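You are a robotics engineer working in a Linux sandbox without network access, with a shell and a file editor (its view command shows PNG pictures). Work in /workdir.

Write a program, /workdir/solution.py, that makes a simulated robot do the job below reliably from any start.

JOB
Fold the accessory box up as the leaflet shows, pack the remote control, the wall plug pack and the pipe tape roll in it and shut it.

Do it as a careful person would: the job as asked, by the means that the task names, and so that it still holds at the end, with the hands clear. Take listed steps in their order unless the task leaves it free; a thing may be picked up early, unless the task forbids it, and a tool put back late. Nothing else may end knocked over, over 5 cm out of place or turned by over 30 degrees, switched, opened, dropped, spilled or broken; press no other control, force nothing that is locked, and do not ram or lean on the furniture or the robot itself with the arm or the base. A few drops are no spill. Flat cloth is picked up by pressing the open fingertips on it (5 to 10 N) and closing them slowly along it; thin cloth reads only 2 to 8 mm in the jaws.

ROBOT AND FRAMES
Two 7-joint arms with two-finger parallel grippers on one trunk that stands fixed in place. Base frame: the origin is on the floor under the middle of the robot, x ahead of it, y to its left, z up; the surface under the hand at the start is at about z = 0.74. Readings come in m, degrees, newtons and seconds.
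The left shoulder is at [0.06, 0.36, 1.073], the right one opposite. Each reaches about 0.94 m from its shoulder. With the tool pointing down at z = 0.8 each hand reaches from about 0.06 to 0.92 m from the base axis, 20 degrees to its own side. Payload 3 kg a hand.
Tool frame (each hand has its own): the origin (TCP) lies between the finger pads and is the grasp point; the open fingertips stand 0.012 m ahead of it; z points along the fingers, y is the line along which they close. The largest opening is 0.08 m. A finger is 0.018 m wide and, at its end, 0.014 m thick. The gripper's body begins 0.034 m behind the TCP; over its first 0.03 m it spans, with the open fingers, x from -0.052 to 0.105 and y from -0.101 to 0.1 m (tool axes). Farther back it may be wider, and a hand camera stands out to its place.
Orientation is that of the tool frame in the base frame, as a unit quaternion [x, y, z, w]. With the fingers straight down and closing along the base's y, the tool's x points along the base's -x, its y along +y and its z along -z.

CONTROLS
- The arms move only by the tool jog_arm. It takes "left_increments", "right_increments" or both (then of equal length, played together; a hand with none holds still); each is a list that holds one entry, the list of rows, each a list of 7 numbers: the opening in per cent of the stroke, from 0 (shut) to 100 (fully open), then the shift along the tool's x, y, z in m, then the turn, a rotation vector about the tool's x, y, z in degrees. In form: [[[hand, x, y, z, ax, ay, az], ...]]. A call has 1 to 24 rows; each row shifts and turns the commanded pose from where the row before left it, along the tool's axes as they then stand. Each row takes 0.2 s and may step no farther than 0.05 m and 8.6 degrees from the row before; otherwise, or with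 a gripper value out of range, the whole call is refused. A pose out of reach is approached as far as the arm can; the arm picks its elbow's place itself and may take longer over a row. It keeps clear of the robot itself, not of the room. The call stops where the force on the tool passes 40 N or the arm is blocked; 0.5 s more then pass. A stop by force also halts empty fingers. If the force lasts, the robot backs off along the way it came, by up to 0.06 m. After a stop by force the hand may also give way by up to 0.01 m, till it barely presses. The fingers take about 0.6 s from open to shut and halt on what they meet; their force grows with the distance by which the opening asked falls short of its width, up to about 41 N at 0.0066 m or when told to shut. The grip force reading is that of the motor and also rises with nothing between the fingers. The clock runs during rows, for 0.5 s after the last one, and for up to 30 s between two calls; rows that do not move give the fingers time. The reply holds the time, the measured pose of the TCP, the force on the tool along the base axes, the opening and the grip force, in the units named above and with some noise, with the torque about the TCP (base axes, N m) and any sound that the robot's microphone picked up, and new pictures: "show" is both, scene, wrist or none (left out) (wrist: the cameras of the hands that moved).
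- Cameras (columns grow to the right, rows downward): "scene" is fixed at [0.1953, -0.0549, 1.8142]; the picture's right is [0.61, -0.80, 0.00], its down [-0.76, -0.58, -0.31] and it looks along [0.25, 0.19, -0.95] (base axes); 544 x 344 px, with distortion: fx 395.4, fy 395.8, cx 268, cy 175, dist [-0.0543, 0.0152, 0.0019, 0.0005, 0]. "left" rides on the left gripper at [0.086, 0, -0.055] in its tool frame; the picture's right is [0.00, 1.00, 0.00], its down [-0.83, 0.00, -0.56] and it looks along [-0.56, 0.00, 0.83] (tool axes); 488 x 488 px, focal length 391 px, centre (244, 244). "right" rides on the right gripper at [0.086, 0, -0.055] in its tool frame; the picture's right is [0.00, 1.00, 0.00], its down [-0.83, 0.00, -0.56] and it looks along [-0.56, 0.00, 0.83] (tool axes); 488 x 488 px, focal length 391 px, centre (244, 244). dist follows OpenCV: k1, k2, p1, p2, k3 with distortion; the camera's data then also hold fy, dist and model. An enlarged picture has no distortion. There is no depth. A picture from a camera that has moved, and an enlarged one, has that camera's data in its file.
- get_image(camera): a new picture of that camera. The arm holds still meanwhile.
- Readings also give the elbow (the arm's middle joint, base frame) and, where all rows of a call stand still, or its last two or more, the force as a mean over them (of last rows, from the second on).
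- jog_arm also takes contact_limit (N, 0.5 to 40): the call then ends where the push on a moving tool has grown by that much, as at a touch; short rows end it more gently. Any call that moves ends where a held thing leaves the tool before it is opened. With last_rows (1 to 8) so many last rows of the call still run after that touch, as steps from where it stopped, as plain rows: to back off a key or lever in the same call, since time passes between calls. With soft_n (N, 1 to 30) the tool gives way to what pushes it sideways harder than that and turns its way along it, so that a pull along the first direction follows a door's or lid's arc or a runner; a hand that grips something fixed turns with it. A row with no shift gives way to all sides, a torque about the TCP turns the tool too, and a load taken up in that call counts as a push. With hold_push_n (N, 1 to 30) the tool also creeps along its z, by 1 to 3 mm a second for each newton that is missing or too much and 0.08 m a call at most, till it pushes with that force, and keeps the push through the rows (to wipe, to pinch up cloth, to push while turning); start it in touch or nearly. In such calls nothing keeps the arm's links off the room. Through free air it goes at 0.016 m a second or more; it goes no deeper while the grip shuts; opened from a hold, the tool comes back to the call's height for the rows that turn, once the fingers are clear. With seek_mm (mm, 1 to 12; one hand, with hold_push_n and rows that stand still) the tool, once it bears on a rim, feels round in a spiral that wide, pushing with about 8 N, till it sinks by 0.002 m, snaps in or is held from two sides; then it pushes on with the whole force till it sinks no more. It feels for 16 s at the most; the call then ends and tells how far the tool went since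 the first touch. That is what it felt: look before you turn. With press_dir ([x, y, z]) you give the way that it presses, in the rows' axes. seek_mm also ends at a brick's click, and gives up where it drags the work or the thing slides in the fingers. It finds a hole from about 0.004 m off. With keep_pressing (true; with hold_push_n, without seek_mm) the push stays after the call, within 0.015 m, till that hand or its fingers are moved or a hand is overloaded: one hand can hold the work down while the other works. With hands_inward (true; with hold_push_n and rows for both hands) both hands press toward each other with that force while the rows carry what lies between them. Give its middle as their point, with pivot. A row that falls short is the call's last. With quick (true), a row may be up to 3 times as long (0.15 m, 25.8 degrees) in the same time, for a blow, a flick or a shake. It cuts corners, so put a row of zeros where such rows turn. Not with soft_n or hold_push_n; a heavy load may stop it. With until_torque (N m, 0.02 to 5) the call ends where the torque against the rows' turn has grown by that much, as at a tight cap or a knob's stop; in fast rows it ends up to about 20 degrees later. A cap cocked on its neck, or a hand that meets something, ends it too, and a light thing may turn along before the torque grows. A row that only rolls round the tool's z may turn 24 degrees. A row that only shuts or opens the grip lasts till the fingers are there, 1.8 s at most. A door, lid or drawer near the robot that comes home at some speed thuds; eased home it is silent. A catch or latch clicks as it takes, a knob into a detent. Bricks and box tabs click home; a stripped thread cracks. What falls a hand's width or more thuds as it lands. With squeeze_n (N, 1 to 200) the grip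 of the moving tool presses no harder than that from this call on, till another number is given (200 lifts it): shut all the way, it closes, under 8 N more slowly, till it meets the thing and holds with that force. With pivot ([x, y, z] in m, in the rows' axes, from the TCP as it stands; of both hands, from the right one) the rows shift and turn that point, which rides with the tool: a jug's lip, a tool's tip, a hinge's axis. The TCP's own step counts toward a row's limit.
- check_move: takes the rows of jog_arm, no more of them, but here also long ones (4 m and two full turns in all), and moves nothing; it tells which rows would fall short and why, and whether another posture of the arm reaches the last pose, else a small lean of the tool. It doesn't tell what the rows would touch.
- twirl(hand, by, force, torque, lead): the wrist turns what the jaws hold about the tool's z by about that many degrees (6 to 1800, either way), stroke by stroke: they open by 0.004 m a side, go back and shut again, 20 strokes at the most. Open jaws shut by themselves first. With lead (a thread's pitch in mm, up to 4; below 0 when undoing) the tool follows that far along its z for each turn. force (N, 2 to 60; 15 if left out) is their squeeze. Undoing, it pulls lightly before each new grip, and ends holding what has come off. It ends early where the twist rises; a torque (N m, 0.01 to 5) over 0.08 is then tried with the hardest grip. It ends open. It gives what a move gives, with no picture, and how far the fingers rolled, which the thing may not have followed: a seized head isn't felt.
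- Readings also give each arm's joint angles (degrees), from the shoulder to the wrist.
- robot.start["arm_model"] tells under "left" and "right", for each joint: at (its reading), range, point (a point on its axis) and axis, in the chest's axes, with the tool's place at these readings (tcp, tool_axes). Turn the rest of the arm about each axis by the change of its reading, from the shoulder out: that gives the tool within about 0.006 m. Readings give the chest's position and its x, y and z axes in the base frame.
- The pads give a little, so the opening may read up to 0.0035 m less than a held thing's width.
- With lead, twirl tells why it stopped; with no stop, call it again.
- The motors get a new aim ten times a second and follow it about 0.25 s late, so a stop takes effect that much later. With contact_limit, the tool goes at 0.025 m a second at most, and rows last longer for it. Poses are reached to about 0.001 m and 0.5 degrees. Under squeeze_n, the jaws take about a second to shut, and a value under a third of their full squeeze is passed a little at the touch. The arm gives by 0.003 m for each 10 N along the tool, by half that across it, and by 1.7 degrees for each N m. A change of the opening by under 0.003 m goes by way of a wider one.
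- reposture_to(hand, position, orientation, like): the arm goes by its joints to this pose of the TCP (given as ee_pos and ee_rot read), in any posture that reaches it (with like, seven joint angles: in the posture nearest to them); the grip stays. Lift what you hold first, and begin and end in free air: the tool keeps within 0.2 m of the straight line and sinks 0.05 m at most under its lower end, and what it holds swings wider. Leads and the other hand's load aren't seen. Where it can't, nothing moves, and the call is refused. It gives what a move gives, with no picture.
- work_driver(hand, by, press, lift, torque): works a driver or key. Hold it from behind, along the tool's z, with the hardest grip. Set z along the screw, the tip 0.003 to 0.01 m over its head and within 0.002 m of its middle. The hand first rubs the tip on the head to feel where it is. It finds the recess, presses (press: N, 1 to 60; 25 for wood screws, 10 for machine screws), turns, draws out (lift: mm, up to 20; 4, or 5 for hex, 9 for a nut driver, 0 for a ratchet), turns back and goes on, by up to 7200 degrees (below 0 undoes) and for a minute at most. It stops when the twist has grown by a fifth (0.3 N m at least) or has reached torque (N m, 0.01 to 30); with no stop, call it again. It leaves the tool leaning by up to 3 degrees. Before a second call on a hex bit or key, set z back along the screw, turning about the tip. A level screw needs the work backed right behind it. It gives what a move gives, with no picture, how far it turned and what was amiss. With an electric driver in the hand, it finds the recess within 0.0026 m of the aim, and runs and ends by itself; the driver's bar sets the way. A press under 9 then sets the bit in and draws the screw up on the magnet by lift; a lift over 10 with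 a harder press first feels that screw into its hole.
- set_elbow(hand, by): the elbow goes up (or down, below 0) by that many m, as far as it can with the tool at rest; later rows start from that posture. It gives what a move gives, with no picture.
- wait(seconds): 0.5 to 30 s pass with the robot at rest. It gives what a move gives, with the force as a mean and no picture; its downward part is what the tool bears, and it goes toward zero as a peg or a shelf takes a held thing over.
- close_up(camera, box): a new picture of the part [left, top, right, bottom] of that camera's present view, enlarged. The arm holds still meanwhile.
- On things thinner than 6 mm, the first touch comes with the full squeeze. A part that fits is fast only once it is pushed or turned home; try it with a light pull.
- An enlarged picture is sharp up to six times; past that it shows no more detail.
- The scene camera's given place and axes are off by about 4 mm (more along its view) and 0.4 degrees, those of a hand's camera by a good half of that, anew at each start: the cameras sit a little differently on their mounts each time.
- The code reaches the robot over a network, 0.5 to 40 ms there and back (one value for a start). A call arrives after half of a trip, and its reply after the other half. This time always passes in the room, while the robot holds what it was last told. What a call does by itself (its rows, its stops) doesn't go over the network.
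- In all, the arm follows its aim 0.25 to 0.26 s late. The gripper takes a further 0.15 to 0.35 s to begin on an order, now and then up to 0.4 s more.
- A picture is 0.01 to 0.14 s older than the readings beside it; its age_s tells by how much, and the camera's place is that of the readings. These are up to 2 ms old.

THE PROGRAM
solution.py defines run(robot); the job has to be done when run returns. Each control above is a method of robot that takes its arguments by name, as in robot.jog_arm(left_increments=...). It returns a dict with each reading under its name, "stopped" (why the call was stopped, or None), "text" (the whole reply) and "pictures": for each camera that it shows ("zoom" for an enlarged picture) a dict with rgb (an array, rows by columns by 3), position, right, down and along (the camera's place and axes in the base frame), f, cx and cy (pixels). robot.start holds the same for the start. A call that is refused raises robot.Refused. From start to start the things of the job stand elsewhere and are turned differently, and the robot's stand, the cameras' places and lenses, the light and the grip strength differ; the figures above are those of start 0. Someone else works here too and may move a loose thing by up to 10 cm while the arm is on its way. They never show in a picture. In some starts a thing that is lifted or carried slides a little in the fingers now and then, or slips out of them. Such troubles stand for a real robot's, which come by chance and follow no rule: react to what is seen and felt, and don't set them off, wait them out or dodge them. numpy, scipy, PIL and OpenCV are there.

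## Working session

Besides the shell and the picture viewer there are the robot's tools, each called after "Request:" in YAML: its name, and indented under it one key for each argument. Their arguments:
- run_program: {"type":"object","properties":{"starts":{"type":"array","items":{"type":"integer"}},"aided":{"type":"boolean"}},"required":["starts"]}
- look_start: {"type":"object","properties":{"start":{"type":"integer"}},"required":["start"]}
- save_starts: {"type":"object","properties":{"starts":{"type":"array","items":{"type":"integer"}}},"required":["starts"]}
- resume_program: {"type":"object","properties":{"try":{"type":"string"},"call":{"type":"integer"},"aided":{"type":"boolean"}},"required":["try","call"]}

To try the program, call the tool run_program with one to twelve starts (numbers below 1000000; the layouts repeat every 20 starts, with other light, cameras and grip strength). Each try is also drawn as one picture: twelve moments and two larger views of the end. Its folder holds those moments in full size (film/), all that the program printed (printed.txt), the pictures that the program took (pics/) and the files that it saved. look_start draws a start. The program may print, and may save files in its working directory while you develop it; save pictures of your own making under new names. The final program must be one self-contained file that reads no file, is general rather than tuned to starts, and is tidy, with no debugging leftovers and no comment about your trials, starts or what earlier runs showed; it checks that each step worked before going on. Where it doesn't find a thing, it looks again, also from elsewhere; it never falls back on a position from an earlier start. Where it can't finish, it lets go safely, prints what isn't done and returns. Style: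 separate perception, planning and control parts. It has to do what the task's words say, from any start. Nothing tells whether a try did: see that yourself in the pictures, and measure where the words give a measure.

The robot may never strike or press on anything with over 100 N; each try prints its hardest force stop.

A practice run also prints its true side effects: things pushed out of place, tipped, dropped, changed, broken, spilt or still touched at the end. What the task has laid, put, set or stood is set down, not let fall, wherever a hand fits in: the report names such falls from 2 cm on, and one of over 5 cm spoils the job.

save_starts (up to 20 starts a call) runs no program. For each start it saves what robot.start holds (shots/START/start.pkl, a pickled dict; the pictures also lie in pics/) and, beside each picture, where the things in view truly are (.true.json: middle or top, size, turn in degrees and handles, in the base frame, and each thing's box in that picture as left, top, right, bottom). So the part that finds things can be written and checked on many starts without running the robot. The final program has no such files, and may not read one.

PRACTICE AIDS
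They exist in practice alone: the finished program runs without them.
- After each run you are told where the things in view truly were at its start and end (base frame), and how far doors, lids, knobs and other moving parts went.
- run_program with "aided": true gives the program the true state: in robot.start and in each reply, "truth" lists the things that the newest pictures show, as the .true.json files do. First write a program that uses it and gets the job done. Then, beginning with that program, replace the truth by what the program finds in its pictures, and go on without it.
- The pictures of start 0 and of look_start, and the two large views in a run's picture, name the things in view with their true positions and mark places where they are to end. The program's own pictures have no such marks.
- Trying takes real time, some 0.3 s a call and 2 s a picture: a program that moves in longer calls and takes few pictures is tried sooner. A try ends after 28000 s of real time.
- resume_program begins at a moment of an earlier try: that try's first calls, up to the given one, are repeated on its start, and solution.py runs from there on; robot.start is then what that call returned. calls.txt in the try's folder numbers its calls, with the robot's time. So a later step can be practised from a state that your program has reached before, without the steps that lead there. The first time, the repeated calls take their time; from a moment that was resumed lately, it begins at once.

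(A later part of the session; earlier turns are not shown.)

Request:
run_program:
  starts: [39,24,31,36]
  aided: true

```text
start 39: the program ran to its end; ended at 82 s after 48 calls; force stops 0; side effects: none; picture: runs/040_start39/film.png
truly, at the start (base frame, m): accessory box middle [0.36, -0.066, 0.741], turned -62.0 degrees; remote control middle [0.48, 0.384, 0.749], turned 45.0 degrees; accessory box inside top [0.363, -0.064, 0.743], turned -62.0 degrees; wall plug pack middle [0.348, -0.383, 0.751], turned 142.0 degrees; pipe tape roll middle [0.681, -0.311, 0.752], turned 24.0 degrees; accessory box lid middle [0.523, 0.02, 0.741], turned to -0.0 degrees (shut 90.0, open 0.0); accessory box left lid wing middle [0.47, 0.123, 0.741], turned to 0.0 degrees (shut 90.0, open 0.0); accessory box back wall middle [0.442, -0.022, 0.741], turned to -0.0 degrees (shut 90.0, open 0.0); accessory box left back ear middle [0.382, 0.09, 0.741], turned to 0.0 degrees (shut 90.0, open 0.0); accessory box tuck flap middle [0.601, 0.061, 0.741], turned to -0.0 degrees (shut 90.0, open 0.0); accessory box right inner wall middle [0.455, -0.247, 0.741], turned to 0.0 degrees (shut 90.0, open 0.0); accessory box right lid wing middle [0.578, -0.082, 0.741], turned to 0.0 degrees (shut 90.0, open 0.0); accessory box left outer wall middle [0.297, 0.054, 0.741], turned to 0.0 degrees (shut 90.0, open 0.0); accessory box right wall top middle [0.439, -0.216, 0.741], turned to 0.0 degrees (shut 90.0, open 0.0); accessory box right back ear middle [0.5, -0.136, 0.741], turned to 0.0 degrees (shut 90.0, open 0.0); accessory box left wall top middle [0.281, 0.085, 0.741], turned to 0.0 degrees (shut 90.0, open 0.0)
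truly, at the end (base frame, m): accessory box middle [0.36, -0.066, 0.741], turned -63.0 degrees; remote control middle [0.48, 0.384, 0.749], turned 45.0 degrees; accessory box inside top [0.363, -0.064, 0.743], turned -63.0 degrees; wall plug pack middle [0.348, -0.383, 0.751], turned 142.0 degrees; pipe tape roll middle [0.681, -0.311, 0.752], turned 24.0 degrees; accessory box right front ear middle [0.352, -0.213, 0.769], turned to 0.0 degrees (shut 90.0, open 0.0); accessory box right inner wall middle [0.453, -0.247, 0.742], turned to -0.0 degrees (shut 90.0, open 0.0); accessory box right wall top middle [0.437, -0.217, 0.742], turned to -0.0 degrees (shut 90.0, open 0.0); accessory box right outer wall middle [0.421, -0.186, 0.742], turned to 0.0 degrees (shut 90.0, open 0.0); accessory box left lid wing middle [0.472, 0.121, 0.742], turned to 0.0 degrees (shut 90.0, open 0.0); accessory box left back ear middle [0.383, 0.089, 0.742], turned to 0.4 degrees (shut 90.0, open 0.0); accessory box right back ear middle [0.5, -0.137, 0.742], turned to 0.0 degrees (shut 90.0, open 0.0); accessory box front wall middle [0.294, -0.1, 0.77], turned to 66.1 degrees (shut 90.0, open 0.0); accessory box left inner wall middle [0.267, 0.116, 0.742], turned to -0.0 degrees (shut 90.0, open 0.0); accessory box left wall top middle [0.282, 0.085, 0.742], turned to -0.0 degrees (shut 90.0, open 0.0); accessory box left outer wall middle [0.298, 0.054, 0.742], turned to 0.2 degrees (shut 90.0, open 0.0)
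truly, parts that move: accessory box lid turns from 90 (shut) to 0 (open) degrees: -0 at the start, -0.1 to -0 on the way, -0 at the end; accessory box left lid wing turns from 90 (shut) to 0 (open) degrees: 0 at the start, 0 to 0 on the way, 0 at the end; accessory box back wall turns from 90 (shut) to 0 (open) degrees: -0 at the start, -0 to 0.4 on the way, 0 at the end; accessory box left back ear turns from 90 (shut) to 0 (open) degrees: 0 at the start, 0 to 0.4 on the way, 0.4 at the end; accessory box tuck flap turns from 90 (shut) to 0 (open) degrees: -0 at the start, -0 to -0 on the way, 0 at the end; accessory box right inner wall turns from 90 (shut) to 0 (open) degrees: 0 at the start, 0 to 0 on the way, -0 at the end; accessory box right lid wing turns from 90 (shut) to 0 (open) degrees: 0 at the start, 0 to 0 on the way, 0 at the end; accessory box left outer wall turns from 90 (shut) to 0 (open) degrees: 0 at the start, 0 to 0.4 on the way, 0.2 at the end
8<fold_front_wall:16 fw=13 | l [-129.9,30.4,16.0] F[-16,1,-1] o0.1 q58,27,9,137,-6,17,99 | r [46.1,29.2,8.2] F[11,2,21] o0.0 q18,36,17,122,26,51,30
 33  48.1 pry_front_wall:18<fold_front_wall:16 fw=18 | l [-128.2,30.3,20.9] F[-18,0,1] o0.1 q58,26,9,138,-6,17,98 | r [46.2,29.1,8.2] F[11,1,21] o0.0 q18,36,17,122,26,51,30
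 34  49.7 pry_front_wall:18<fold_front_wall:16 box[1,0,1]y0 fw=29 | l [-123.9,30.2,31.6] F[-19,1,5] o0.1 q57,24,10,138,-5,18,98 | r [46.3,29.1,8.2] F[11,0,20] o0.0 q18,36,17,122,26,51,30
 35  51.2 pry_front_wall:18<fold_front_wall:16 fw=39 | l [-117.6,29.7,41.1] F[-11,2,3] o0.1 q56,22,10,138,-5,20,97 | r [46.3,29.1,8.2] F[11,1,21] o0.0 q18,36,17,122,26,51,30
 36  52.9 pry_front_wall:18<fold_front_wall:16 fw=47 | l [-110.6,29.5,48.2] F[-14,4,10] o0.1 q55,21,10,139,-4,20,96 | r [46.3,29.0,8.2] F[11,0,20] o0.0 q18,36,17,122,26,51,30
 37  54.4 pry_front_wall:18<fold_front_wall:16 fw=56 | l [-103.2,29.7,54.1] F[-10,3,9] o0.1 q55,20,10,139,-4,21,95 | r [46.3,29.0,8.2] F[10,1,21] o0.0 q18,36,17,122,26,51,30
 38  56.6 pry_front_wall:21<fold_front_wall:16 box[0,0,1]y0 fw=24 | l [-138.5,29.2,12.2] F[-1,0,0] o0.1 q60,27,8,137,-6,16,101 | r [44.7,28.9,8.2] F[9,1,23] o0.0 q18,36,17,122,26,51,30
 39  61.6 push_front_wall:1<fold_front_wall:17 box[-1,0,1]y-1 fw=117 | l [-48.5,41.5,48.9] F[-2,-3,3] o0.1 q84,22,-23,149,-7,-3,98 | r [44.0,29.0,8.2] F[5,-2,26] o0.0 q18,36,17,122,26,52,30
 40  65.6 push_front_wall:2<fold_front_wall:17  | l [-48.5,41.7,48.7] F[-2,-3,3] o0.1 q85,22,-23,149,-7,-3,98 | r [43.9,29.0,8.2] F[6,0,23] o0.0 q18,36,17,122,26,52,30
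 41  67.5 push_front_wall:3<fold_front_wall:17 fw=66 | l [-111.2,30.2,49.6] F[0,0,-1] o0.1 q67,21,0,139,5,21,90 | r [43.8,29.1,8.2] F[6,0,24] o0.0 q18,36,17,122,26,52,30
 42  69.1 push_front_wall:4<fold_front_wall:17 box[-3,0,1]y0 | r [39.4,29.2,12.6] F[1,0,0] o0.0 q18,36,18,122,26,52,31
 43  70.6 push_front_wall:5<fold_front_wall:17  | l [-104.2,30.3,94.3] F[0,0,1] o0.1 q66,14,-0,140,4,27,90 | r [57.6,-118.4,159.3] F[0,0,0] o0.0 q8,19,11,119,20,76,26
 44  75.0 go_to_lookout:1<fold_front_wall:19  | l [172.4,206.0,320.2] F[0,-1,0] o0.1 q16,-27,8,146,4,61,-69
 45  76.6 go_to_lookout:2<fold_front_wall:19  | l [172.2,206.0,320.2] F[0,0,1] o80.5 q16,-27,8,146,4,61,-69
 46  79.7 go_to_lookout:1<fold_front_wall:19  | r [-39.1,-202.4,319.7] F[0,0,0] o0.0 q11,-31,4,149,2,62,-77
 47  81.0 go_to_lookout:2<fold_front_wall:19  | r [-39.0,-202.5,319.8] F[0,0,0] o80.0 q11,-31,4,149,2,62,-77
 48  82.0 look:3<fold_front_wall:20

start 24: the program ran to its end; ended at 113 s after 68 calls; force stops 0; side effects: none; picture: runs/040_start24/film.png
truly, at the start (base frame, m): accessory box middle [0.356, 0.072, 0.741], turned -93.0 degrees; remote control middle [0.491, 0.436, 0.749], turned 2.0 degrees; accessory box inside top [0.36, 0.072, 0.743], turned -93.0 degrees; wall plug pack middle [0.409, -0.247, 0.751], turned 77.0 degrees; pipe tape roll middle [0.534, -0.16, 0.752], turned -155.0 degrees; accessory box left back ear middle [0.454, 0.194, 0.741], turned to 0.0 degrees (shut 90.0, open 0.0); accessory box left lid wing middle [0.547, 0.177, 0.741], turned to 0.0 degrees (shut 90.0, open 0.0); accessory box left wall top middle [0.365, 0.242, 0.741], turned to 0.0 degrees (shut 90.0, open 0.0); accessory box left inner wall middle [0.367, 0.276, 0.741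], turned to 0.0 degrees (shut 90.0, open 0.0); accessory box left outer wall middle [0.363, 0.207, 0.741], turned to 0.0 degrees (shut 90.0, open 0.0); accessory box right lid wing middle [0.535, -0.053, 0.741], turned to 0.0 degrees (shut 90.0, open 0.0); accessory box back wall middle [0.449, 0.067, 0.741], turned to -0.0 degrees (shut 90.0, open 0.0); leaflet middle [0.844, 0.095, 0.873], turned -92.0 degrees; accessory box lid middle [0.54, 0.062, 0.741], turned to -0.0 degrees (shut 90.0, open 0.0); accessory box left front ear middle [0.271, 0.204, 0.741], turned to -0.0 degrees (shut 90.0, open 0.0); accessory box tuck flap middle [0.628, 0.058, 0.741], turned to -0.0 degrees (shut 90.0, open 0.0)
truly, at the end (base frame, m): accessory box middle [0.356, 0.071, 0.741], turned -93.0 degrees; remote control middle [0.491, 0.436, 0.749], turned 2.0 degrees; accessory box inside top [0.36, 0.071, 0.743], turned -93.0 degrees; wall plug pack middle [0.475, -0.399, 0.751], turned 77.0 degrees; pipe tape roll middle [0.635, -0.399, 0.752], turned -155.0 degrees; accessory box left inner wall middle [0.365, 0.275, 0.742], turned to -0.0 degrees (shut 90.0, open 0.0); accessory box left wall top middle [0.364, 0.241, 0.742], turned to -0.0 degrees (shut 90.0, open 0.0); accessory box left front ear middle [0.288, 0.202, 0.769], turned to 0.0 degrees (shut 90.0, open 0.0); accessory box left back ear middle [0.454, 0.195, 0.742], turned to 0.0 degrees (shut 90.0, open 0.0); accessory box left outer wall middle [0.362, 0.206, 0.742], turned to 0.0 degrees (shut 90.0, open 0.0); accessory box right inner wall middle [0.347, -0.132, 0.742], turned to -0.0 degrees (shut 90.0, open 0.0); accessory box right wall top middle [0.349, -0.098, 0.742], turned to -0.0 degrees (shut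 90.0, open 0.0); accessory box right back ear middle [0.442, -0.06, 0.742], turned to 0.0 degrees (shut 90.0, open 0.0); accessory box right outer wall middle [0.35, -0.063, 0.742], turned to 0.0 degrees (shut 90.0, open 0.0); accessory box right front ear middle [0.277, -0.053, 0.769], turned to 0.0 degrees (shut 90.0, open 0.0); accessory box left lid wing middle [0.547, 0.179, 0.742], turned to 0.0 degrees (shut 90.0, open 0.0)
truly, parts that move: accessory box left back ear turns from 90 (shut) to 0 (open) degrees: 0 at the start, 0 to 0 on the way, 0 at the end; accessory box left lid wing turns from 90 (shut) to 0 (open) degrees: 0 at the start, 0 to 0 on the way, 0 at the end; accessory box left wall top turns from 90 (shut) to 0 (open) degrees: 0 at the start, 0 to 0 on the way, -0 at the end; accessory box left inner wall turns from 90 (shut) to 0 (open) degrees: 0 at the start, 0 to 0 on the way, -0 at the end; accessory box left outer wall turns from 90 (shut) to 0 (open) degrees: 0 at the start, 0 to 0 on the way, 0 at the end; accessory box right lid wing turns from 90 (shut) to 0 (open) degrees: 0 at the start, 0 to 0 on the way, 0 at the end; accessory box back wall turns from 90 (shut) to 0 (open) degrees: -0 at the start, -0 to 0.2 on the way, 0 at the end; accessory box lid turns from 90 (shut) to 0 (open) degrees: -0 at the start, -0.1 to -0 on the way, -0 at the end
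6,-30.8,12.5] F[-16,-2,-1] o0.1 q47,24,16,145,-18,14,82
 53  79.3 pry_front_wall:18<fold_front_wall:16 box[2,-1,1]y0 fw=19 | l [46.4,-29.7,7.9] F[10,0,25] o0.0 q14,32,18,130,46,41,31 | r [-128.2,-31.1,19.5] F[-16,2,0] o0.1 q46,23,17,145,-18,15,81
 54  80.8 pry_front_wall:18<fold_front_wall:16 box[2,-1,0]y0 fw=26 | l [46.5,-29.7,7.9] F[11,-1,24] o0.0 q14,32,18,130,46,41,31 | r [-125.1,-31.5,27.2] F[-20,-1,5] o0.1 q44,22,18,146,-16,16,80
 55  82.4 pry_front_wall:18<fold_front_wall:16 fw=39 | l [46.6,-29.7,7.9] F[10,-2,25] o0.0 q14,32,18,130,46,41,31 | r [-117.8,-31.1,38.2] F[-13,-2,4] o0.1 q43,20,20,146,-15,18,78
 56  84.1 pry_front_wall:18<fold_front_wall:16 fw=52 | l [46.6,-29.7,7.9] F[10,-1,24] o0.0 q14,32,18,130,46,41,31 | r [-108.5,-30.3,45.2] F[-12,1,7] o0.1 q42,19,20,145,-14,18,77
 57  85.7 pry_front_wall:18<fold_front_wall:16 fw=62 | l [46.6,-29.7,7.9] F[10,-1,25] o0.0 q14,32,18,130,46,41,31 | r [-99.6,-30.6,50.2] F[-6,-1,5] o0.1 q40,18,20,145,-14,20,76
 58  88.0 pry_front_wall:21<fold_front_wall:16 fw=28 | l [46.2,-29.6,7.9] F[8,-1,25] o0.0 q14,32,18,130,46,41,31 | r [-136.8,-30.6,9.3] F[-1,0,0] o0.1 q49,24,15,146,-20,13,84
 59  93.0 push_front_wall:1<fold_front_wall:17 box[1,-1,0]y1 fw=117 | l [45.9,-29.8,7.9] F[8,0,28] o0.0 q14,32,18,130,46,41,31 | r [-47.6,-40.9,47.0] F[-3,4,2] o0.1 q57,20,-5,151,-27,-8,82
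 60  97.0 push_front_wall:2<fold_front_wall:17  | l [45.8,-29.9,7.8] F[8,0,26] o0.0 q14,32,18,130,46,41,31 | r [-47.6,-41.1,47.0] F[-2,3,2] o0.1 q57,20,-5,151,-27,-8,82
 61  98.9 push_front_wall:3<fold_front_wall:17 fw=66 | l [45.7,-29.9,7.8] F[8,0,25] o0.0 q14,32,18,130,46,41,31 | r [-110.8,-30.4,48.9] F[-1,0,0] o0.1 q38,19,23,146,-17,19,80
 62 100.5 push_front_wall:4<fold_front_wall:17 box[-2,-1,0]y1 | l [41.5,-29.6,12.0] F[0,0,0] o0.0 q15,32,18,131,46,42,32
 63 102.0 push_front_wall:5<fold_front_wall:17  | l [59.7,119.8,159.4] F[0,0,0] o0.0 q3,5,9,139,34,66,32 | r [-102.9,-31.3,93.8] F[0,0,1] o0.1 q34,11,29,146,-8,25,72
 64 105.3 go_to_lookout:1<fold_front_wall:19  | l [50.8,196.8,319.4] F[-1,0,1] o0.0 q12,-32,3,149,2,62,-77 | r [-103.3,-30.9,93.9] F[-1,0,-1] o0.1 q34,11,29,146,-8,25,72
 65 106.7 go_to_lookout:2<fold_front_wall:19  | l [50.9,196.7,319.4] F[0,0,0] o79.5 q12,-32,3,149,2,62,-77
 66 110.7 go_to_lookout:1<fold_front_wall:19  | r [73.6,-262.8,319.5] F[0,-1,-1] o0.1 q15,-27,9,146,4,61,-69
 67 112.3 go_to_lookout:2<fold_front_wall:19  | r [73.7,-262.7,319.5] F[0,1,0] o79.5 q15,-27,9,146,4,61,-69
 68 113.2 look:3<fold_front_wall:20

start 31: the program ran to its end; ended at 129 s after 81 calls; force stops 0; side effects: none; picture: runs/040_start31/film.png
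truly, at the start (base frame, m): accessory box middle [0.539, 0.0, 0.741], turned -109.0 degrees; remote control middle [0.595, 0.271, 0.749], turned 70.0 degrees; accessory box inside top [0.543, -0.002, 0.743], turned -109.0 degrees; wall plug pack middle [0.431, -0.297, 0.751], turned -86.0 degrees; pipe tape roll middle [0.754, -0.243, 0.752], turned 87.0 degrees; accessory box left inner wall middle [0.606, 0.193, 0.741], turned to 0.0 degrees (shut 90.0, open 0.0); accessory box left wall top middle [0.594, 0.16, 0.741], turned to 0.0 degrees (shut 90.0, open 0.0); accessory box left outer wall middle [0.583, 0.127, 0.741], turned to 0.0 degrees (shut 90.0, open 0.0); accessory box left front ear middle [0.494, 0.15, 0.741], turned to -0.0 degrees (shut 90.0, open 0.0); accessory box left back ear middle [0.667, 0.09, 0.741], turned to 0.0 degrees (shut 90.0, open 0.0); accessory box right inner wall middle [0.473, -0.193, 0.741], turned to 0.0 degrees (shut 90.0, open 0.0); accessory box left lid wing middle [0.752, 0.049, 0.741], turned to 0.0 degrees (shut 90.0, open 0.0); accessory box right wall top middle [0.484, -0.161, 0.741], turned to 0.0 degrees (shut 90.0, open 0.0); accessory box right back ear middle [0.584, -0.151, 0.741], turned to 0.0 degrees (shut 90.0, open 0.0); accessory box front wall middle [0.451, 0.03, 0.741], turned to 0.0 degrees (shut 90.0, open 0.0); accessory box back wall middle [0.627, -0.031, 0.741], turned to -0.0 degrees (shut 90.0, open 0.0)
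truly, at the end (base frame, m): accessory box middle [0.539, -0.001, 0.741], turned -109.0 degrees; remote control middle [0.591, 0.399, 0.749], turned 70.0 degrees; accessory box inside top [0.542, -0.002, 0.743], turned -109.0 degrees; wall plug pack middle [0.491, -0.401, 0.751], turned -86.0 degrees; pipe tape roll middle [0.67, -0.399, 0.752], turned 87.0 degrees; accessory box left front ear middle [0.509, 0.143, 0.769], turned to 0.0 degrees (shut 90.0, open 0.0); accessory box right inner wall middle [0.473, -0.194, 0.742], turned to -0.0 degrees (shut 90.0, open 0.0); accessory box right wall top middle [0.484, -0.162, 0.742], turned to -0.0 degrees (shut 90.0, open 0.0); accessory box right front ear middle [0.427, -0.098, 0.769], turned to 0.0 degrees (shut 90.0, open 0.0); accessory box left inner wall middle [0.605, 0.192, 0.742], turned to -0.0 degrees (shut 90.0, open 0.0); accessory box right outer wall middle [0.495, -0.129, 0.742], turned to 0.0 degrees (shut 90.0, open 0.0); accessory box left wall top middle [0.594, 0.16, 0.742], turned to -0.0 degrees (shut 90.0, open 0.0); accessory box right back ear middle [0.584, -0.151, 0.742], turned to 0.0 degrees (shut 90.0, open 0.0); accessory box left outer wall middle [0.582, 0.127, 0.742], turned to 0.0 degrees (shut 90.0, open 0.0); accessory box front wall middle [0.468, 0.023, 0.77], turned to 64.6 degrees (shut 90.0, open 0.0); accessory box right lid wing middle [0.677, -0.17, 0.742], turned to 0.0 degrees (shut 90.0, open 0.0)
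truly, parts that move: accessory box left inner wall turns from 90 (shut) to 0 (open) degrees: 0 at the start, 0 to 0 on the way, -0 at the end; accessory box left wall top turns from 90 (shut) to 0 (open) degrees: 0 at the start, 0 to 0 on the way, -0 at the end; accessory box left outer wall turns from 90 (shut) to 0 (open) degrees: 0 at the start, 0 to 0 on the way, 0 at the end; accessory box left front ear turns from 90 (shut) to 0 (open) degrees: -0 at the start, -0 to -0 on the way, 0 at the end; accessory box left back ear turns from 90 (shut) to 0 (open) degrees: 0 at the start, 0 to 0 on the way, 0 at the end; accessory box right inner wall turns from 90 (shut) to 0 (open) degrees: 0 at the start, 0 to 0 on the way, -0 at the end; accessory box left lid wing turns from 90 (shut) to 0 (open) degrees: 0 at the start, 0 to 0 on the way, 0 at the end; accessory box right wall top turns from 90 (shut) to 0 (open) degrees: 0 at the start, 0 to 0 on the way, -0 at the end
,51
 66  96.4 pry_front_wall:18<fold_front_wall:16 fw=16 | l [-129.2,29.2,18.2] F[-18,0,1] o0.1 q28,25,9,139,-10,20,26 | r [45.5,29.8,8.2] F[9,0,25] o0.0 q15,49,13,98,46,44,51
 67  97.9 pry_front_wall:18<fold_front_wall:16 box[2,-1,1]y-1 fw=25 | l [-125.7,29.0,27.4] F[-19,2,4] o0.1 q27,24,10,139,-10,21,26 | r [46.1,29.9,8.2] F[10,1,24] o0.0 q15,49,13,98,46,44,51
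 68  99.4 pry_front_wall:18<fold_front_wall:16 fw=36 | l [-119.7,29.1,38.0] F[-16,1,6] o0.1 q27,22,10,138,-9,22,26 | r [46.1,29.9,8.2] F[11,1,24] o0.0 q15,49,13,98,46,44,51
 69 100.9 pry_front_wall:18<fold_front_wall:16 fw=47 | l [-111.7,29.0,47.0] F[-15,-1,9] o0.1 q26,22,10,137,-8,24,25 | r [46.1,29.8,8.2] F[10,2,24] o0.0 q15,49,13,98,46,44,51
 70 102.4 pry_front_wall:18<fold_front_wall:16 fw=56 | l [-104.0,29.2,53.2] F[-11,0,11] o0.1 q26,22,10,136,-8,25,24 | r [46.1,29.8,8.2] F[10,1,24] o0.0 q15,49,13,98,46,44,51
 71 104.5 pry_front_wall:21<fold_front_wall:16 box[1,-1,1]y0 fw=24 | l [-137.4,30.4,10.3] F[-1,0,0] o0.1 q28,25,8,141,-11,16,28 | r [45.4,29.7,8.0] F[6,-1,26] o0.0 q16,49,13,98,46,44,51
 72 109.5 push_front_wall:1<fold_front_wall:17 box[1,-1,1]y-1 fw=115 | l [-49.3,39.2,48.6] F[-4,-4,1] o0.1 q6,29,26,135,4,9,4 | r [45.2,29.7,8.0] F[7,0,26] o0.0 q16,49,13,98,46,44,51
 73 113.5 push_front_wall:2<fold_front_wall:17 fw=116 | l [-48.9,39.8,48.3] F[-3,-2,1] o0.1 q6,29,26,135,4,9,4 | r [45.1,29.8,8.0] F[7,-1,26] o0.0 q16,49,13,98,46,44,51
 74 115.5 push_front_wall:3<fold_front_wall:17 fw=65 | l [-110.9,30.3,51.0] F[0,0,0] o0.1 q27,21,10,138,-8,24,25 | r [45.0,29.8,8.0] F[7,-1,26] o0.0 q16,49,13,98,46,44,51
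 75 117.2 push_front_wall:4<fold_front_wall:17 box[-2,-1,1]y0 | l [-110.7,30.4,50.6] F[0,0,0] o0.1 q26,21,10,138,-8,24,25 | r [39.6,29.3,10.6] F[0,1,0] o0.0 q16,48,13,99,45,45,52
 76 118.8 push_front_wall:5<fold_front_wall:17  | l [-104.3,30.4,94.7] F[-1,0,0] o0.1 q25,15,12,137,-6,30,23 | r [58.4,-120.8,158.1] F[0,-1,0] o0.0 q5,20,9,120,43,59,48
 77 121.8 go_to_lookout:1<fold_front_wall:19 box[-2,-1,1]y-0 | l [-102.8,208.1,319.6] F[0,0,0] o0.1 q12,-13,4,133,1,60,-75 | r [58.6,-120.8,158.6] F[1,1,0] o0.0 q5,20,9,120,43,59,48
 78 123.1 go_to_lookout:2<fold_front_wall:19  | l [-102.7,208.0,319.7] F[1,0,0] o79.6 q12,-13,4,133,1,60,-75
 79 126.7 go_to_lookout:1<fold_front_wall:19 box[-2,-1,1]y0 | r [43.8,-227.1,320.2] F[0,-1,-1] o0.0 q9,-14,7,133,2,60,-75
 80 128.0 go_to_lookout:2<fold_front_wall:19  | r [43.6,-227.0,320.4] F[0,1,0] o80.0 q9,-14,7,133,2,60,-75
 81 128.9 look:3<fold_front_wall:20

start 36: the program ran to its end; ended at 83 s after 57 calls; force stops 1, the hardest at 40 N; side effects: kit box is still touched; picture: runs/040_start36/film.png
truly, at the start (base frame, m): accessory box middle [0.367, -0.085, 0.741], turned -119.0 degrees; remote control middle [0.588, 0.195, 0.749], turned 72.0 degrees; accessory box inside top [0.371, -0.087, 0.743], turned -119.0 degrees; wall plug pack middle [0.569, -0.401, 0.751], turned -106.0 degrees; pipe tape roll middle [0.322, -0.385, 0.752], turned 163.0 degrees; accessory box right lid wing middle [0.473, -0.277, 0.741], turned to 0.0 degrees (shut 90.0, open 0.0); accessory box right back ear middle [0.385, -0.241, 0.741], turned to 0.0 degrees (shut 90.0, open 0.0); leaflet middle [0.784, -0.082, 0.873], turned -96.0 degrees; accessory box left back ear middle [0.509, -0.019, 0.741], turned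 to 0.0 degrees (shut 90.0, open 0.0); accessory box left lid wing middle [0.585, -0.075, 0.741], turned to 0.0 degrees (shut 90.0, open 0.0); accessory box right outer wall middle [0.301, -0.203, 0.741], turned to 0.0 degrees (shut 90.0, open 0.0); accessory box left inner wall middle [0.467, 0.093, 0.741], turned to 0.0 degrees (shut 90.0, open 0.0); accessory box left wall top middle [0.45, 0.063, 0.741], turned to 0.0 degrees (shut 90.0, open 0.0); accessory box left outer wall middle [0.433, 0.032, 0.741], turned to 0.0 degrees (shut 90.0, open 0.0); accessory box lid middle [0.528, -0.175, 0.741], turned to -0.0 degrees (shut 90.0, open 0.0); accessory box back wall middle [0.449, -0.131, 0.741], turned to -0.0 degrees (shut 90.0, open 0.0)
truly, at the end (base frame, m): accessory box middle [0.373, -0.088, 0.741], turned -119.0 degrees; remote control middle [0.578, 0.4, 0.749], turned 72.0 degrees; accessory box inside top [0.376, -0.09, 0.743], turned -119.0 degrees; accessory box back wall middle [0.454, -0.133, 0.742], turned to 0.0 degrees (shut 90.0, open 0.0); accessory box front wall middle [0.294, -0.044, 0.754], turned to 23.5 degrees (shut 90.0, open 0.0); accessory box left front ear middle [0.357, 0.067, 0.754], turned to 0.0 degrees (shut 90.0, open 0.0); accessory box left back ear middle [0.515, -0.021, 0.742], turned to 0.0 degrees (shut 90.0, open 0.0); accessory box left outer wall middle [0.439, 0.03, 0.742], turned to 0.0 degrees (shut 90.0, open 0.0); accessory box lid middle [0.534, -0.178, 0.742], turned to -0.0 degrees (shut 90.0, open 0.0); accessory box left wall top middle [0.456, 0.06, 0.742], turned to -0.0 degrees (shut 90.0, open 0.0); accessory box left lid wing middle [0.591, -0.078, 0.742], turned to 0.0 degrees (shut 90.0, open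 0.0); accessory box right front ear middle [0.232, -0.155, 0.754], turned to -0.0 degrees (shut 90.0, open 0.0); accessory box right outer wall middle [0.307, -0.206, 0.742], turned to 0.0 degrees (shut 90.0, open 0.0); accessory box left inner wall middle [0.472, 0.09, 0.742], turned to -0.0 degrees (shut 90.0, open 0.0); accessory box tuck flap middle [0.61, -0.221, 0.742], turned to -0.0 degrees (shut 90.0, open 0.0); leaflet middle [0.784, -0.082, 0.873], turned -96.0 degrees
truly, parts that move: accessory box right lid wing turns from 90 (shut) to 0 (open) degrees: 0 at the start, 0 to 0 on the way, 0 at the end; accessory box right back ear turns from 90 (shut) to 0 (open) degrees: 0 at the start, 0 to 0 on the way, 0 at the end; accessory box left back ear turns from 90 (shut) to 0 (open) degrees: 0 at the start, 0 to 0 on the way, 0 at the end; accessory box left lid wing turns from 90 (shut) to 0 (open) degrees: 0 at the start, 0 to 0 on the way, 0 at the end; accessory box right outer wall turns from 90 (shut) to 0 (open) degrees: 0 at the start, 0 to 0 on the way, 0 at the end; accessory box left inner wall turns from 90 (shut) to 0 (open) degrees: 0 at the start, 0 to 0 on the way, -0 at the end; accessory box left wall top turns from 90 (shut) to 0 (open) degrees: 0 at the start, 0 to 0 on the way, -0 at the end; accessory box left outer wall turns from 90 (shut) to 0 (open) degrees: 0 at the start, 0 to 0 on the way, 0 at the end
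[48.0,29.6,8.6] F[0,-1,4] o0.1 q15,28,13,138,80,34,25
 45  67.0 pin:3<pry_front_wall:6  | r [47.9,29.6,8.2] F[1,-1,26] o0.1 q15,28,13,138,81,34,24
 46  68.0 pin:3<pry_front_wall:6  | r [47.9,29.6,8.2] F[5,-1,24] o0.1 q15,28,13,138,81,33,24
 47  69.5 pry_front_wall:11<fold_front_wall:16  | l [-129.6,30.0,0.4] F[-4,-2,1] o0.0 q46,24,10,149,-18,10,42 | r [47.9,29.6,8.2] F[6,0,24] o0.1 q15,28,13,138,82,33,24
 48  70.8 pry_front_wall:11<fold_front_wall:16  | l [-129.4,29.9,0.5] F[-17,3,5] o0.0 q45,24,10,149,-17,11,42 | r [47.9,29.6,8.2] F[6,-1,25] o0.1 q15,28,13,138,82,33,24
 49  72.3 pry_front_wall:18<fold_front_wall:16 box[0,0,2]y0 fw=6 | l [-132.1,29.9,7.1] F[-12,0,-1] o0.0 q44,22,11,149,-16,12,41 | r [44.9,29.6,8.2] F[6,-1,24] o0.1 q15,28,13,138,82,33,24
 50  73.6 pry_front_wall:18<fold_front_wall:16 box[1,0,2]y0 fw=12 | l [-130.5,30.1,13.4] F[-15,1,-2] o0.0 q43,21,12,149,-16,13,40 | r [45.5,29.6,8.2] F[7,0,24] o0.1 q15,28,13,138,82,33,24
 51  74.9 pry_front_wall:18<fold_front_wall:16 box[3,0,2]y0 fw=17 | l [-127.8,29.7,18.7] F[-18,2,1] o0.0 q42,20,13,149,-15,14,40 | r [46.7,29.5,8.4] F[11,0,22] o0.1 q15,28,13,138,82,33,24
 52  76.4 pry_front_wall:18<fold_front_wall:16 box[4,-1,1]y0 fw=25 | l [-123.6,29.5,27.5] F[-17,1,4] o0.0 q41,19,14,149,-14,16,39 | r [47.4,29.3,8.3] F[13,0,23] o0.1 q15,28,13,138,82,33,24
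 53  77.9 pry_front_wall:18<fold_front_wall:16 fw=36 | l [-117.8,29.6,37.7] F[-21,1,9] o0.0 q40,18,16,148,-12,17,37 | r [47.4,29.3,8.3] F[13,0,22] o0.1 q15,28,13,138,82,33,24
 54  79.4 pry_front_wall:18<fold_front_wall:16 fw=47 | l [-110.4,29.4,46.7] F[-12,1,6] o0.0 q39,17,16,148,-11,19,36 | r [47.3,29.3,8.3] F[13,0,22] o0.1 q15,28,13,138,82,33,24
 55  80.9 pry_front_wall:18<fold_front_wall:16 fw=55 | l [-103.4,29.7,52.7] F[-12,1,10] o0.0 q39,16,16,147,-11,20,35 | r [47.4,29.3,8.3] F[13,0,22] o0.1 q15,28,13,138,82,33,24
 56  81.9 pry_front_wall:21<fold_front_wall:16 box[1,-2,1]y0 fw=24 | l [-109.5,29.7,49.7] F[1,0,0] o0.0 q39,16,16,148,-11,19,36 | r [46.6,29.1,8.9] F[0,0,2] o14.0 q15,28,13,138,82,33,24 STOPPED stopped in row 3 (right hand): the force on the tool passed its limit at 40 N (the reading
!!! ENDED Stopped('stopped in row 3 (right hand): the force on the tool passed its limit at 40 N (the readings are from after the stop); the commanded pose is now the measured one') ['_run:1299', 'fold_front_wall:819', 'pry_front_wall:863', 'go:736', 'move:593', '_check:679']
 57  82.8  box[4,0,1]y0 | r [46.7,29.0,8.8] F[-1,-1,1] o0.1 q15,28,13,138,82,33,24
```

```bash
cd /workdir/dev; wc -l src/*.py; cat mk.sh; cat src/10_geometry.py
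```

```text
  143 src/10_geometry.py
   38 src/20_truth.py
  320 src/30_plan.py
  212 src/40_control.py
  499 src/50_fold.py
   82 src/90_dev.py
 1294 total
#!/bin/bash
# mk.sh stub|eyes|final [extra]
cd /workdir/dev/src
case $1 in
stub) cat 10_geometry.py 20_truth.py 30_plan.py 40_control.py 50_fold.py 90_dev.py $2 > /workdir/solution.py;;
eyes) cat 10_geometry.py 20_truth.py 25_eyes.py 30_plan.py 40_control.py 50_fold.py 90_dev.py $2 > /workdir/solution.py;;
final) cat 10_geometry.py 25_eyes.py 30_plan.py 40_control.py 50_fold.py > /workdir/solution.py;;
esac
"""Folds a roll-end mailer box from its blank, packs three accessories in it and shuts it.

Plans are written in the box frame, in millimetres and degrees: the origin lies on the table under the
middle of the box's base, u runs toward the lid, v to the left and w up. A slope is an angle from the u axis
toward the w axis. Poses in the robot's base frame are in metres.
"""
from collections import namedtuple

import cv2
import numpy as np
from scipy.optimize import least_squares
from scipy.spatial.transform import Rotation

# ======================================================================================================
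# Geometry
# ======================================================================================================

LEFT, RIGHT = 1, -1
HAND = {LEFT: 'left', RIGHT: 'right'}
TIP_AHEAD = 0.012
FULL_OPENING = 80.0
HALF_FINGER, FINGER_CORNER = 9.0, 0.3

Pose = namedtuple('Pose', 'position axes opening')      # of the TCP, in the base frame
Aim = namedtuple('Aim', 'tip axes opening', defaults=(None,))       # of the fingertips, in a Frame


class Failed(Exception):
    """A step could not be done."""


def vec(*values):
    return np.array(values, float)


def turn(axis, degrees):
    return Rotation.from_euler(axis, degrees, degrees=True).as_matrix()


def sin(degrees):
    return np.sin(np.radians(degrees))


def cos(degrees):
    return np.cos(np.radians(degrees))


def wrap(degrees, period=360.0):
    return (degrees + period / 2) % period - period / 2


def heading(slope):
    return vec(cos(slope), 0, sin(slope))


def steps(first, last, step):
    """Evenly spaced values after first, up to and including last."""
    count = max(1, int(np.ceil(abs(last - first) / step)))
    return np.linspace(first, last, count + 1)[1:]


class Frame:
    """A level frame on the table."""

    def __init__(self, origin, yaw=0.0):
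        self.origin = np.array(origin, float)
        self.yaw = float(yaw)
        self.axes = turn('z', yaw)

    def to_world(self, points):
        return self.origin + np.asarray(points, float) @ self.axes.T / 1000

    def to_local(self, points):
        return (np.asarray(points, float) - self.origin) @ self.axes * 1000

    def shifted(self, u=0.0, v=0.0, w=0.0, yaw=0.0):
        return Frame(self.to_world((u, v, w)), self.yaw + yaw)

    def distance(self, other):
        return float(np.linalg.norm(self.to_local(other.origin)[:2]))

    def pose(self, aim):
        axes = self.axes @ aim.axes
        return Pose(self.to_world(aim.tip) - TIP_AHEAD * axes[:, 2], axes, aim.opening)

    def aim(self, pose):
        return Aim(self.to_local(pose.position + TIP_AHEAD * pose.axes[:, 2]), self.axes.T @ pose.axes, pose.opening)


ROOM = Frame((0, 0, 0))
TABLE = Frame((0.46, 0, 0.74))              # about the middle of the table, till the blank is found


# ======================================================================================================
# The things of the job
# ======================================================================================================

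HALF_DEPTH, HALF_WIDTH, WALL = 61.5, 103.3, 62.0
LID, TUCK = 120.5, 56.5
EAR_CREASE, WING_CREASE = 100.3, 92.5
CARD = 3.0
MID_CARD = CARD / 2

Panel = namedtuple('Panel', 'parent hinge axis outline')
Item = namedtuple('Item', 'width length height')

REMOTE, PLUGS, TAPE = 'remote control', 'wall plug pack', 'pipe tape roll'
ITEMS = {REMOTE: Item(44, 135, 18), PLUGS: Item(70, 45, 22), TAPE: Item(50, 50, 25)}


def blank_panels():
    """The panels as they lie in the flat blank, each after the one that it is creased to."""
    def oblong(u0, u1, v0, v1):
        return [(u0, v0), (u1, v0), (u1, v1), (u0, v1)]

    def panel(parent, hinge, axis, outline, scale=(1, 1)):
        outline = np.array(outline, float) * scale
        return Panel(parent, vec(*hinge, MID_CARD), vec(*axis, 0), np.c_[outline, np.full(len(outline), MID_CARD)])
    panels = {
        'base': panel(None, (0, 0), (0, 1), oblong(-HALF_DEPTH, HALF_DEPTH, -HALF_WIDTH, HALF_WIDTH)),
        'front wall': panel('base', (-HALF_DEPTH, 0), (0, 1), oblong(-123.5, -HALF_DEPTH, -100.5, 100.5)),
        'back wall': panel('base', (HALF_DEPTH, 0), (0, -1), oblong(HALF_DEPTH, 124, -100.5, 100.5)),
        'lid': panel('back wall', (124, 0), (0, -1), oblong(124, 244.5, -WING_CREASE, WING_CREASE)),
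        'tuck': panel('lid', (244.5, 0), (0, -1), [(244.5, -87), (283, -87), (296, -80), (301, -66),
                                                   (301, 66), (296, 80), (283, 87), (244.5, 87)])}
    ear = [(64.5, 100.5), (122, 100.5), (120, 132), (106, 157), (67, 157), (64.5, 154)]
    wing = [(128, 92.5), (140, 118), (158, 135), (178, 146), (219, 146), (238, 92.5)]
    for side, name in HAND.items():
        for part, parent, crease, outline, ahead in (
                ('front ear', 'front wall', EAR_CREASE, ear, -1),
                ('back ear', 'back wall', EAR_CREASE, ear, 1),
                ('wing', 'lid', WING_CREASE, wing, 1),
                ('outer wall', 'base', HALF_WIDTH, oblong(-62.5, 62.5, HALF_WIDTH, 166.5), 1),
                ('wall top', f'{name} outer wall', 166.5, oblong(-58.5, 58.5, 166.5, 172.5), 1),
                ('inner wall', f'{name} wall top', 172.5, [(-58.5, 172.5), (58.5, 172.5), (56, 234), (-56, 234)], 1)):
            panels[f'{name} {part}'] = panel(parent, (0, side * crease), (side, 0), outline, (ahead, side))
    return panels


PANELS = blank_panels()
BLANK_CORNERS = np.vstack([panel.outline for panel in PANELS.values()])
```

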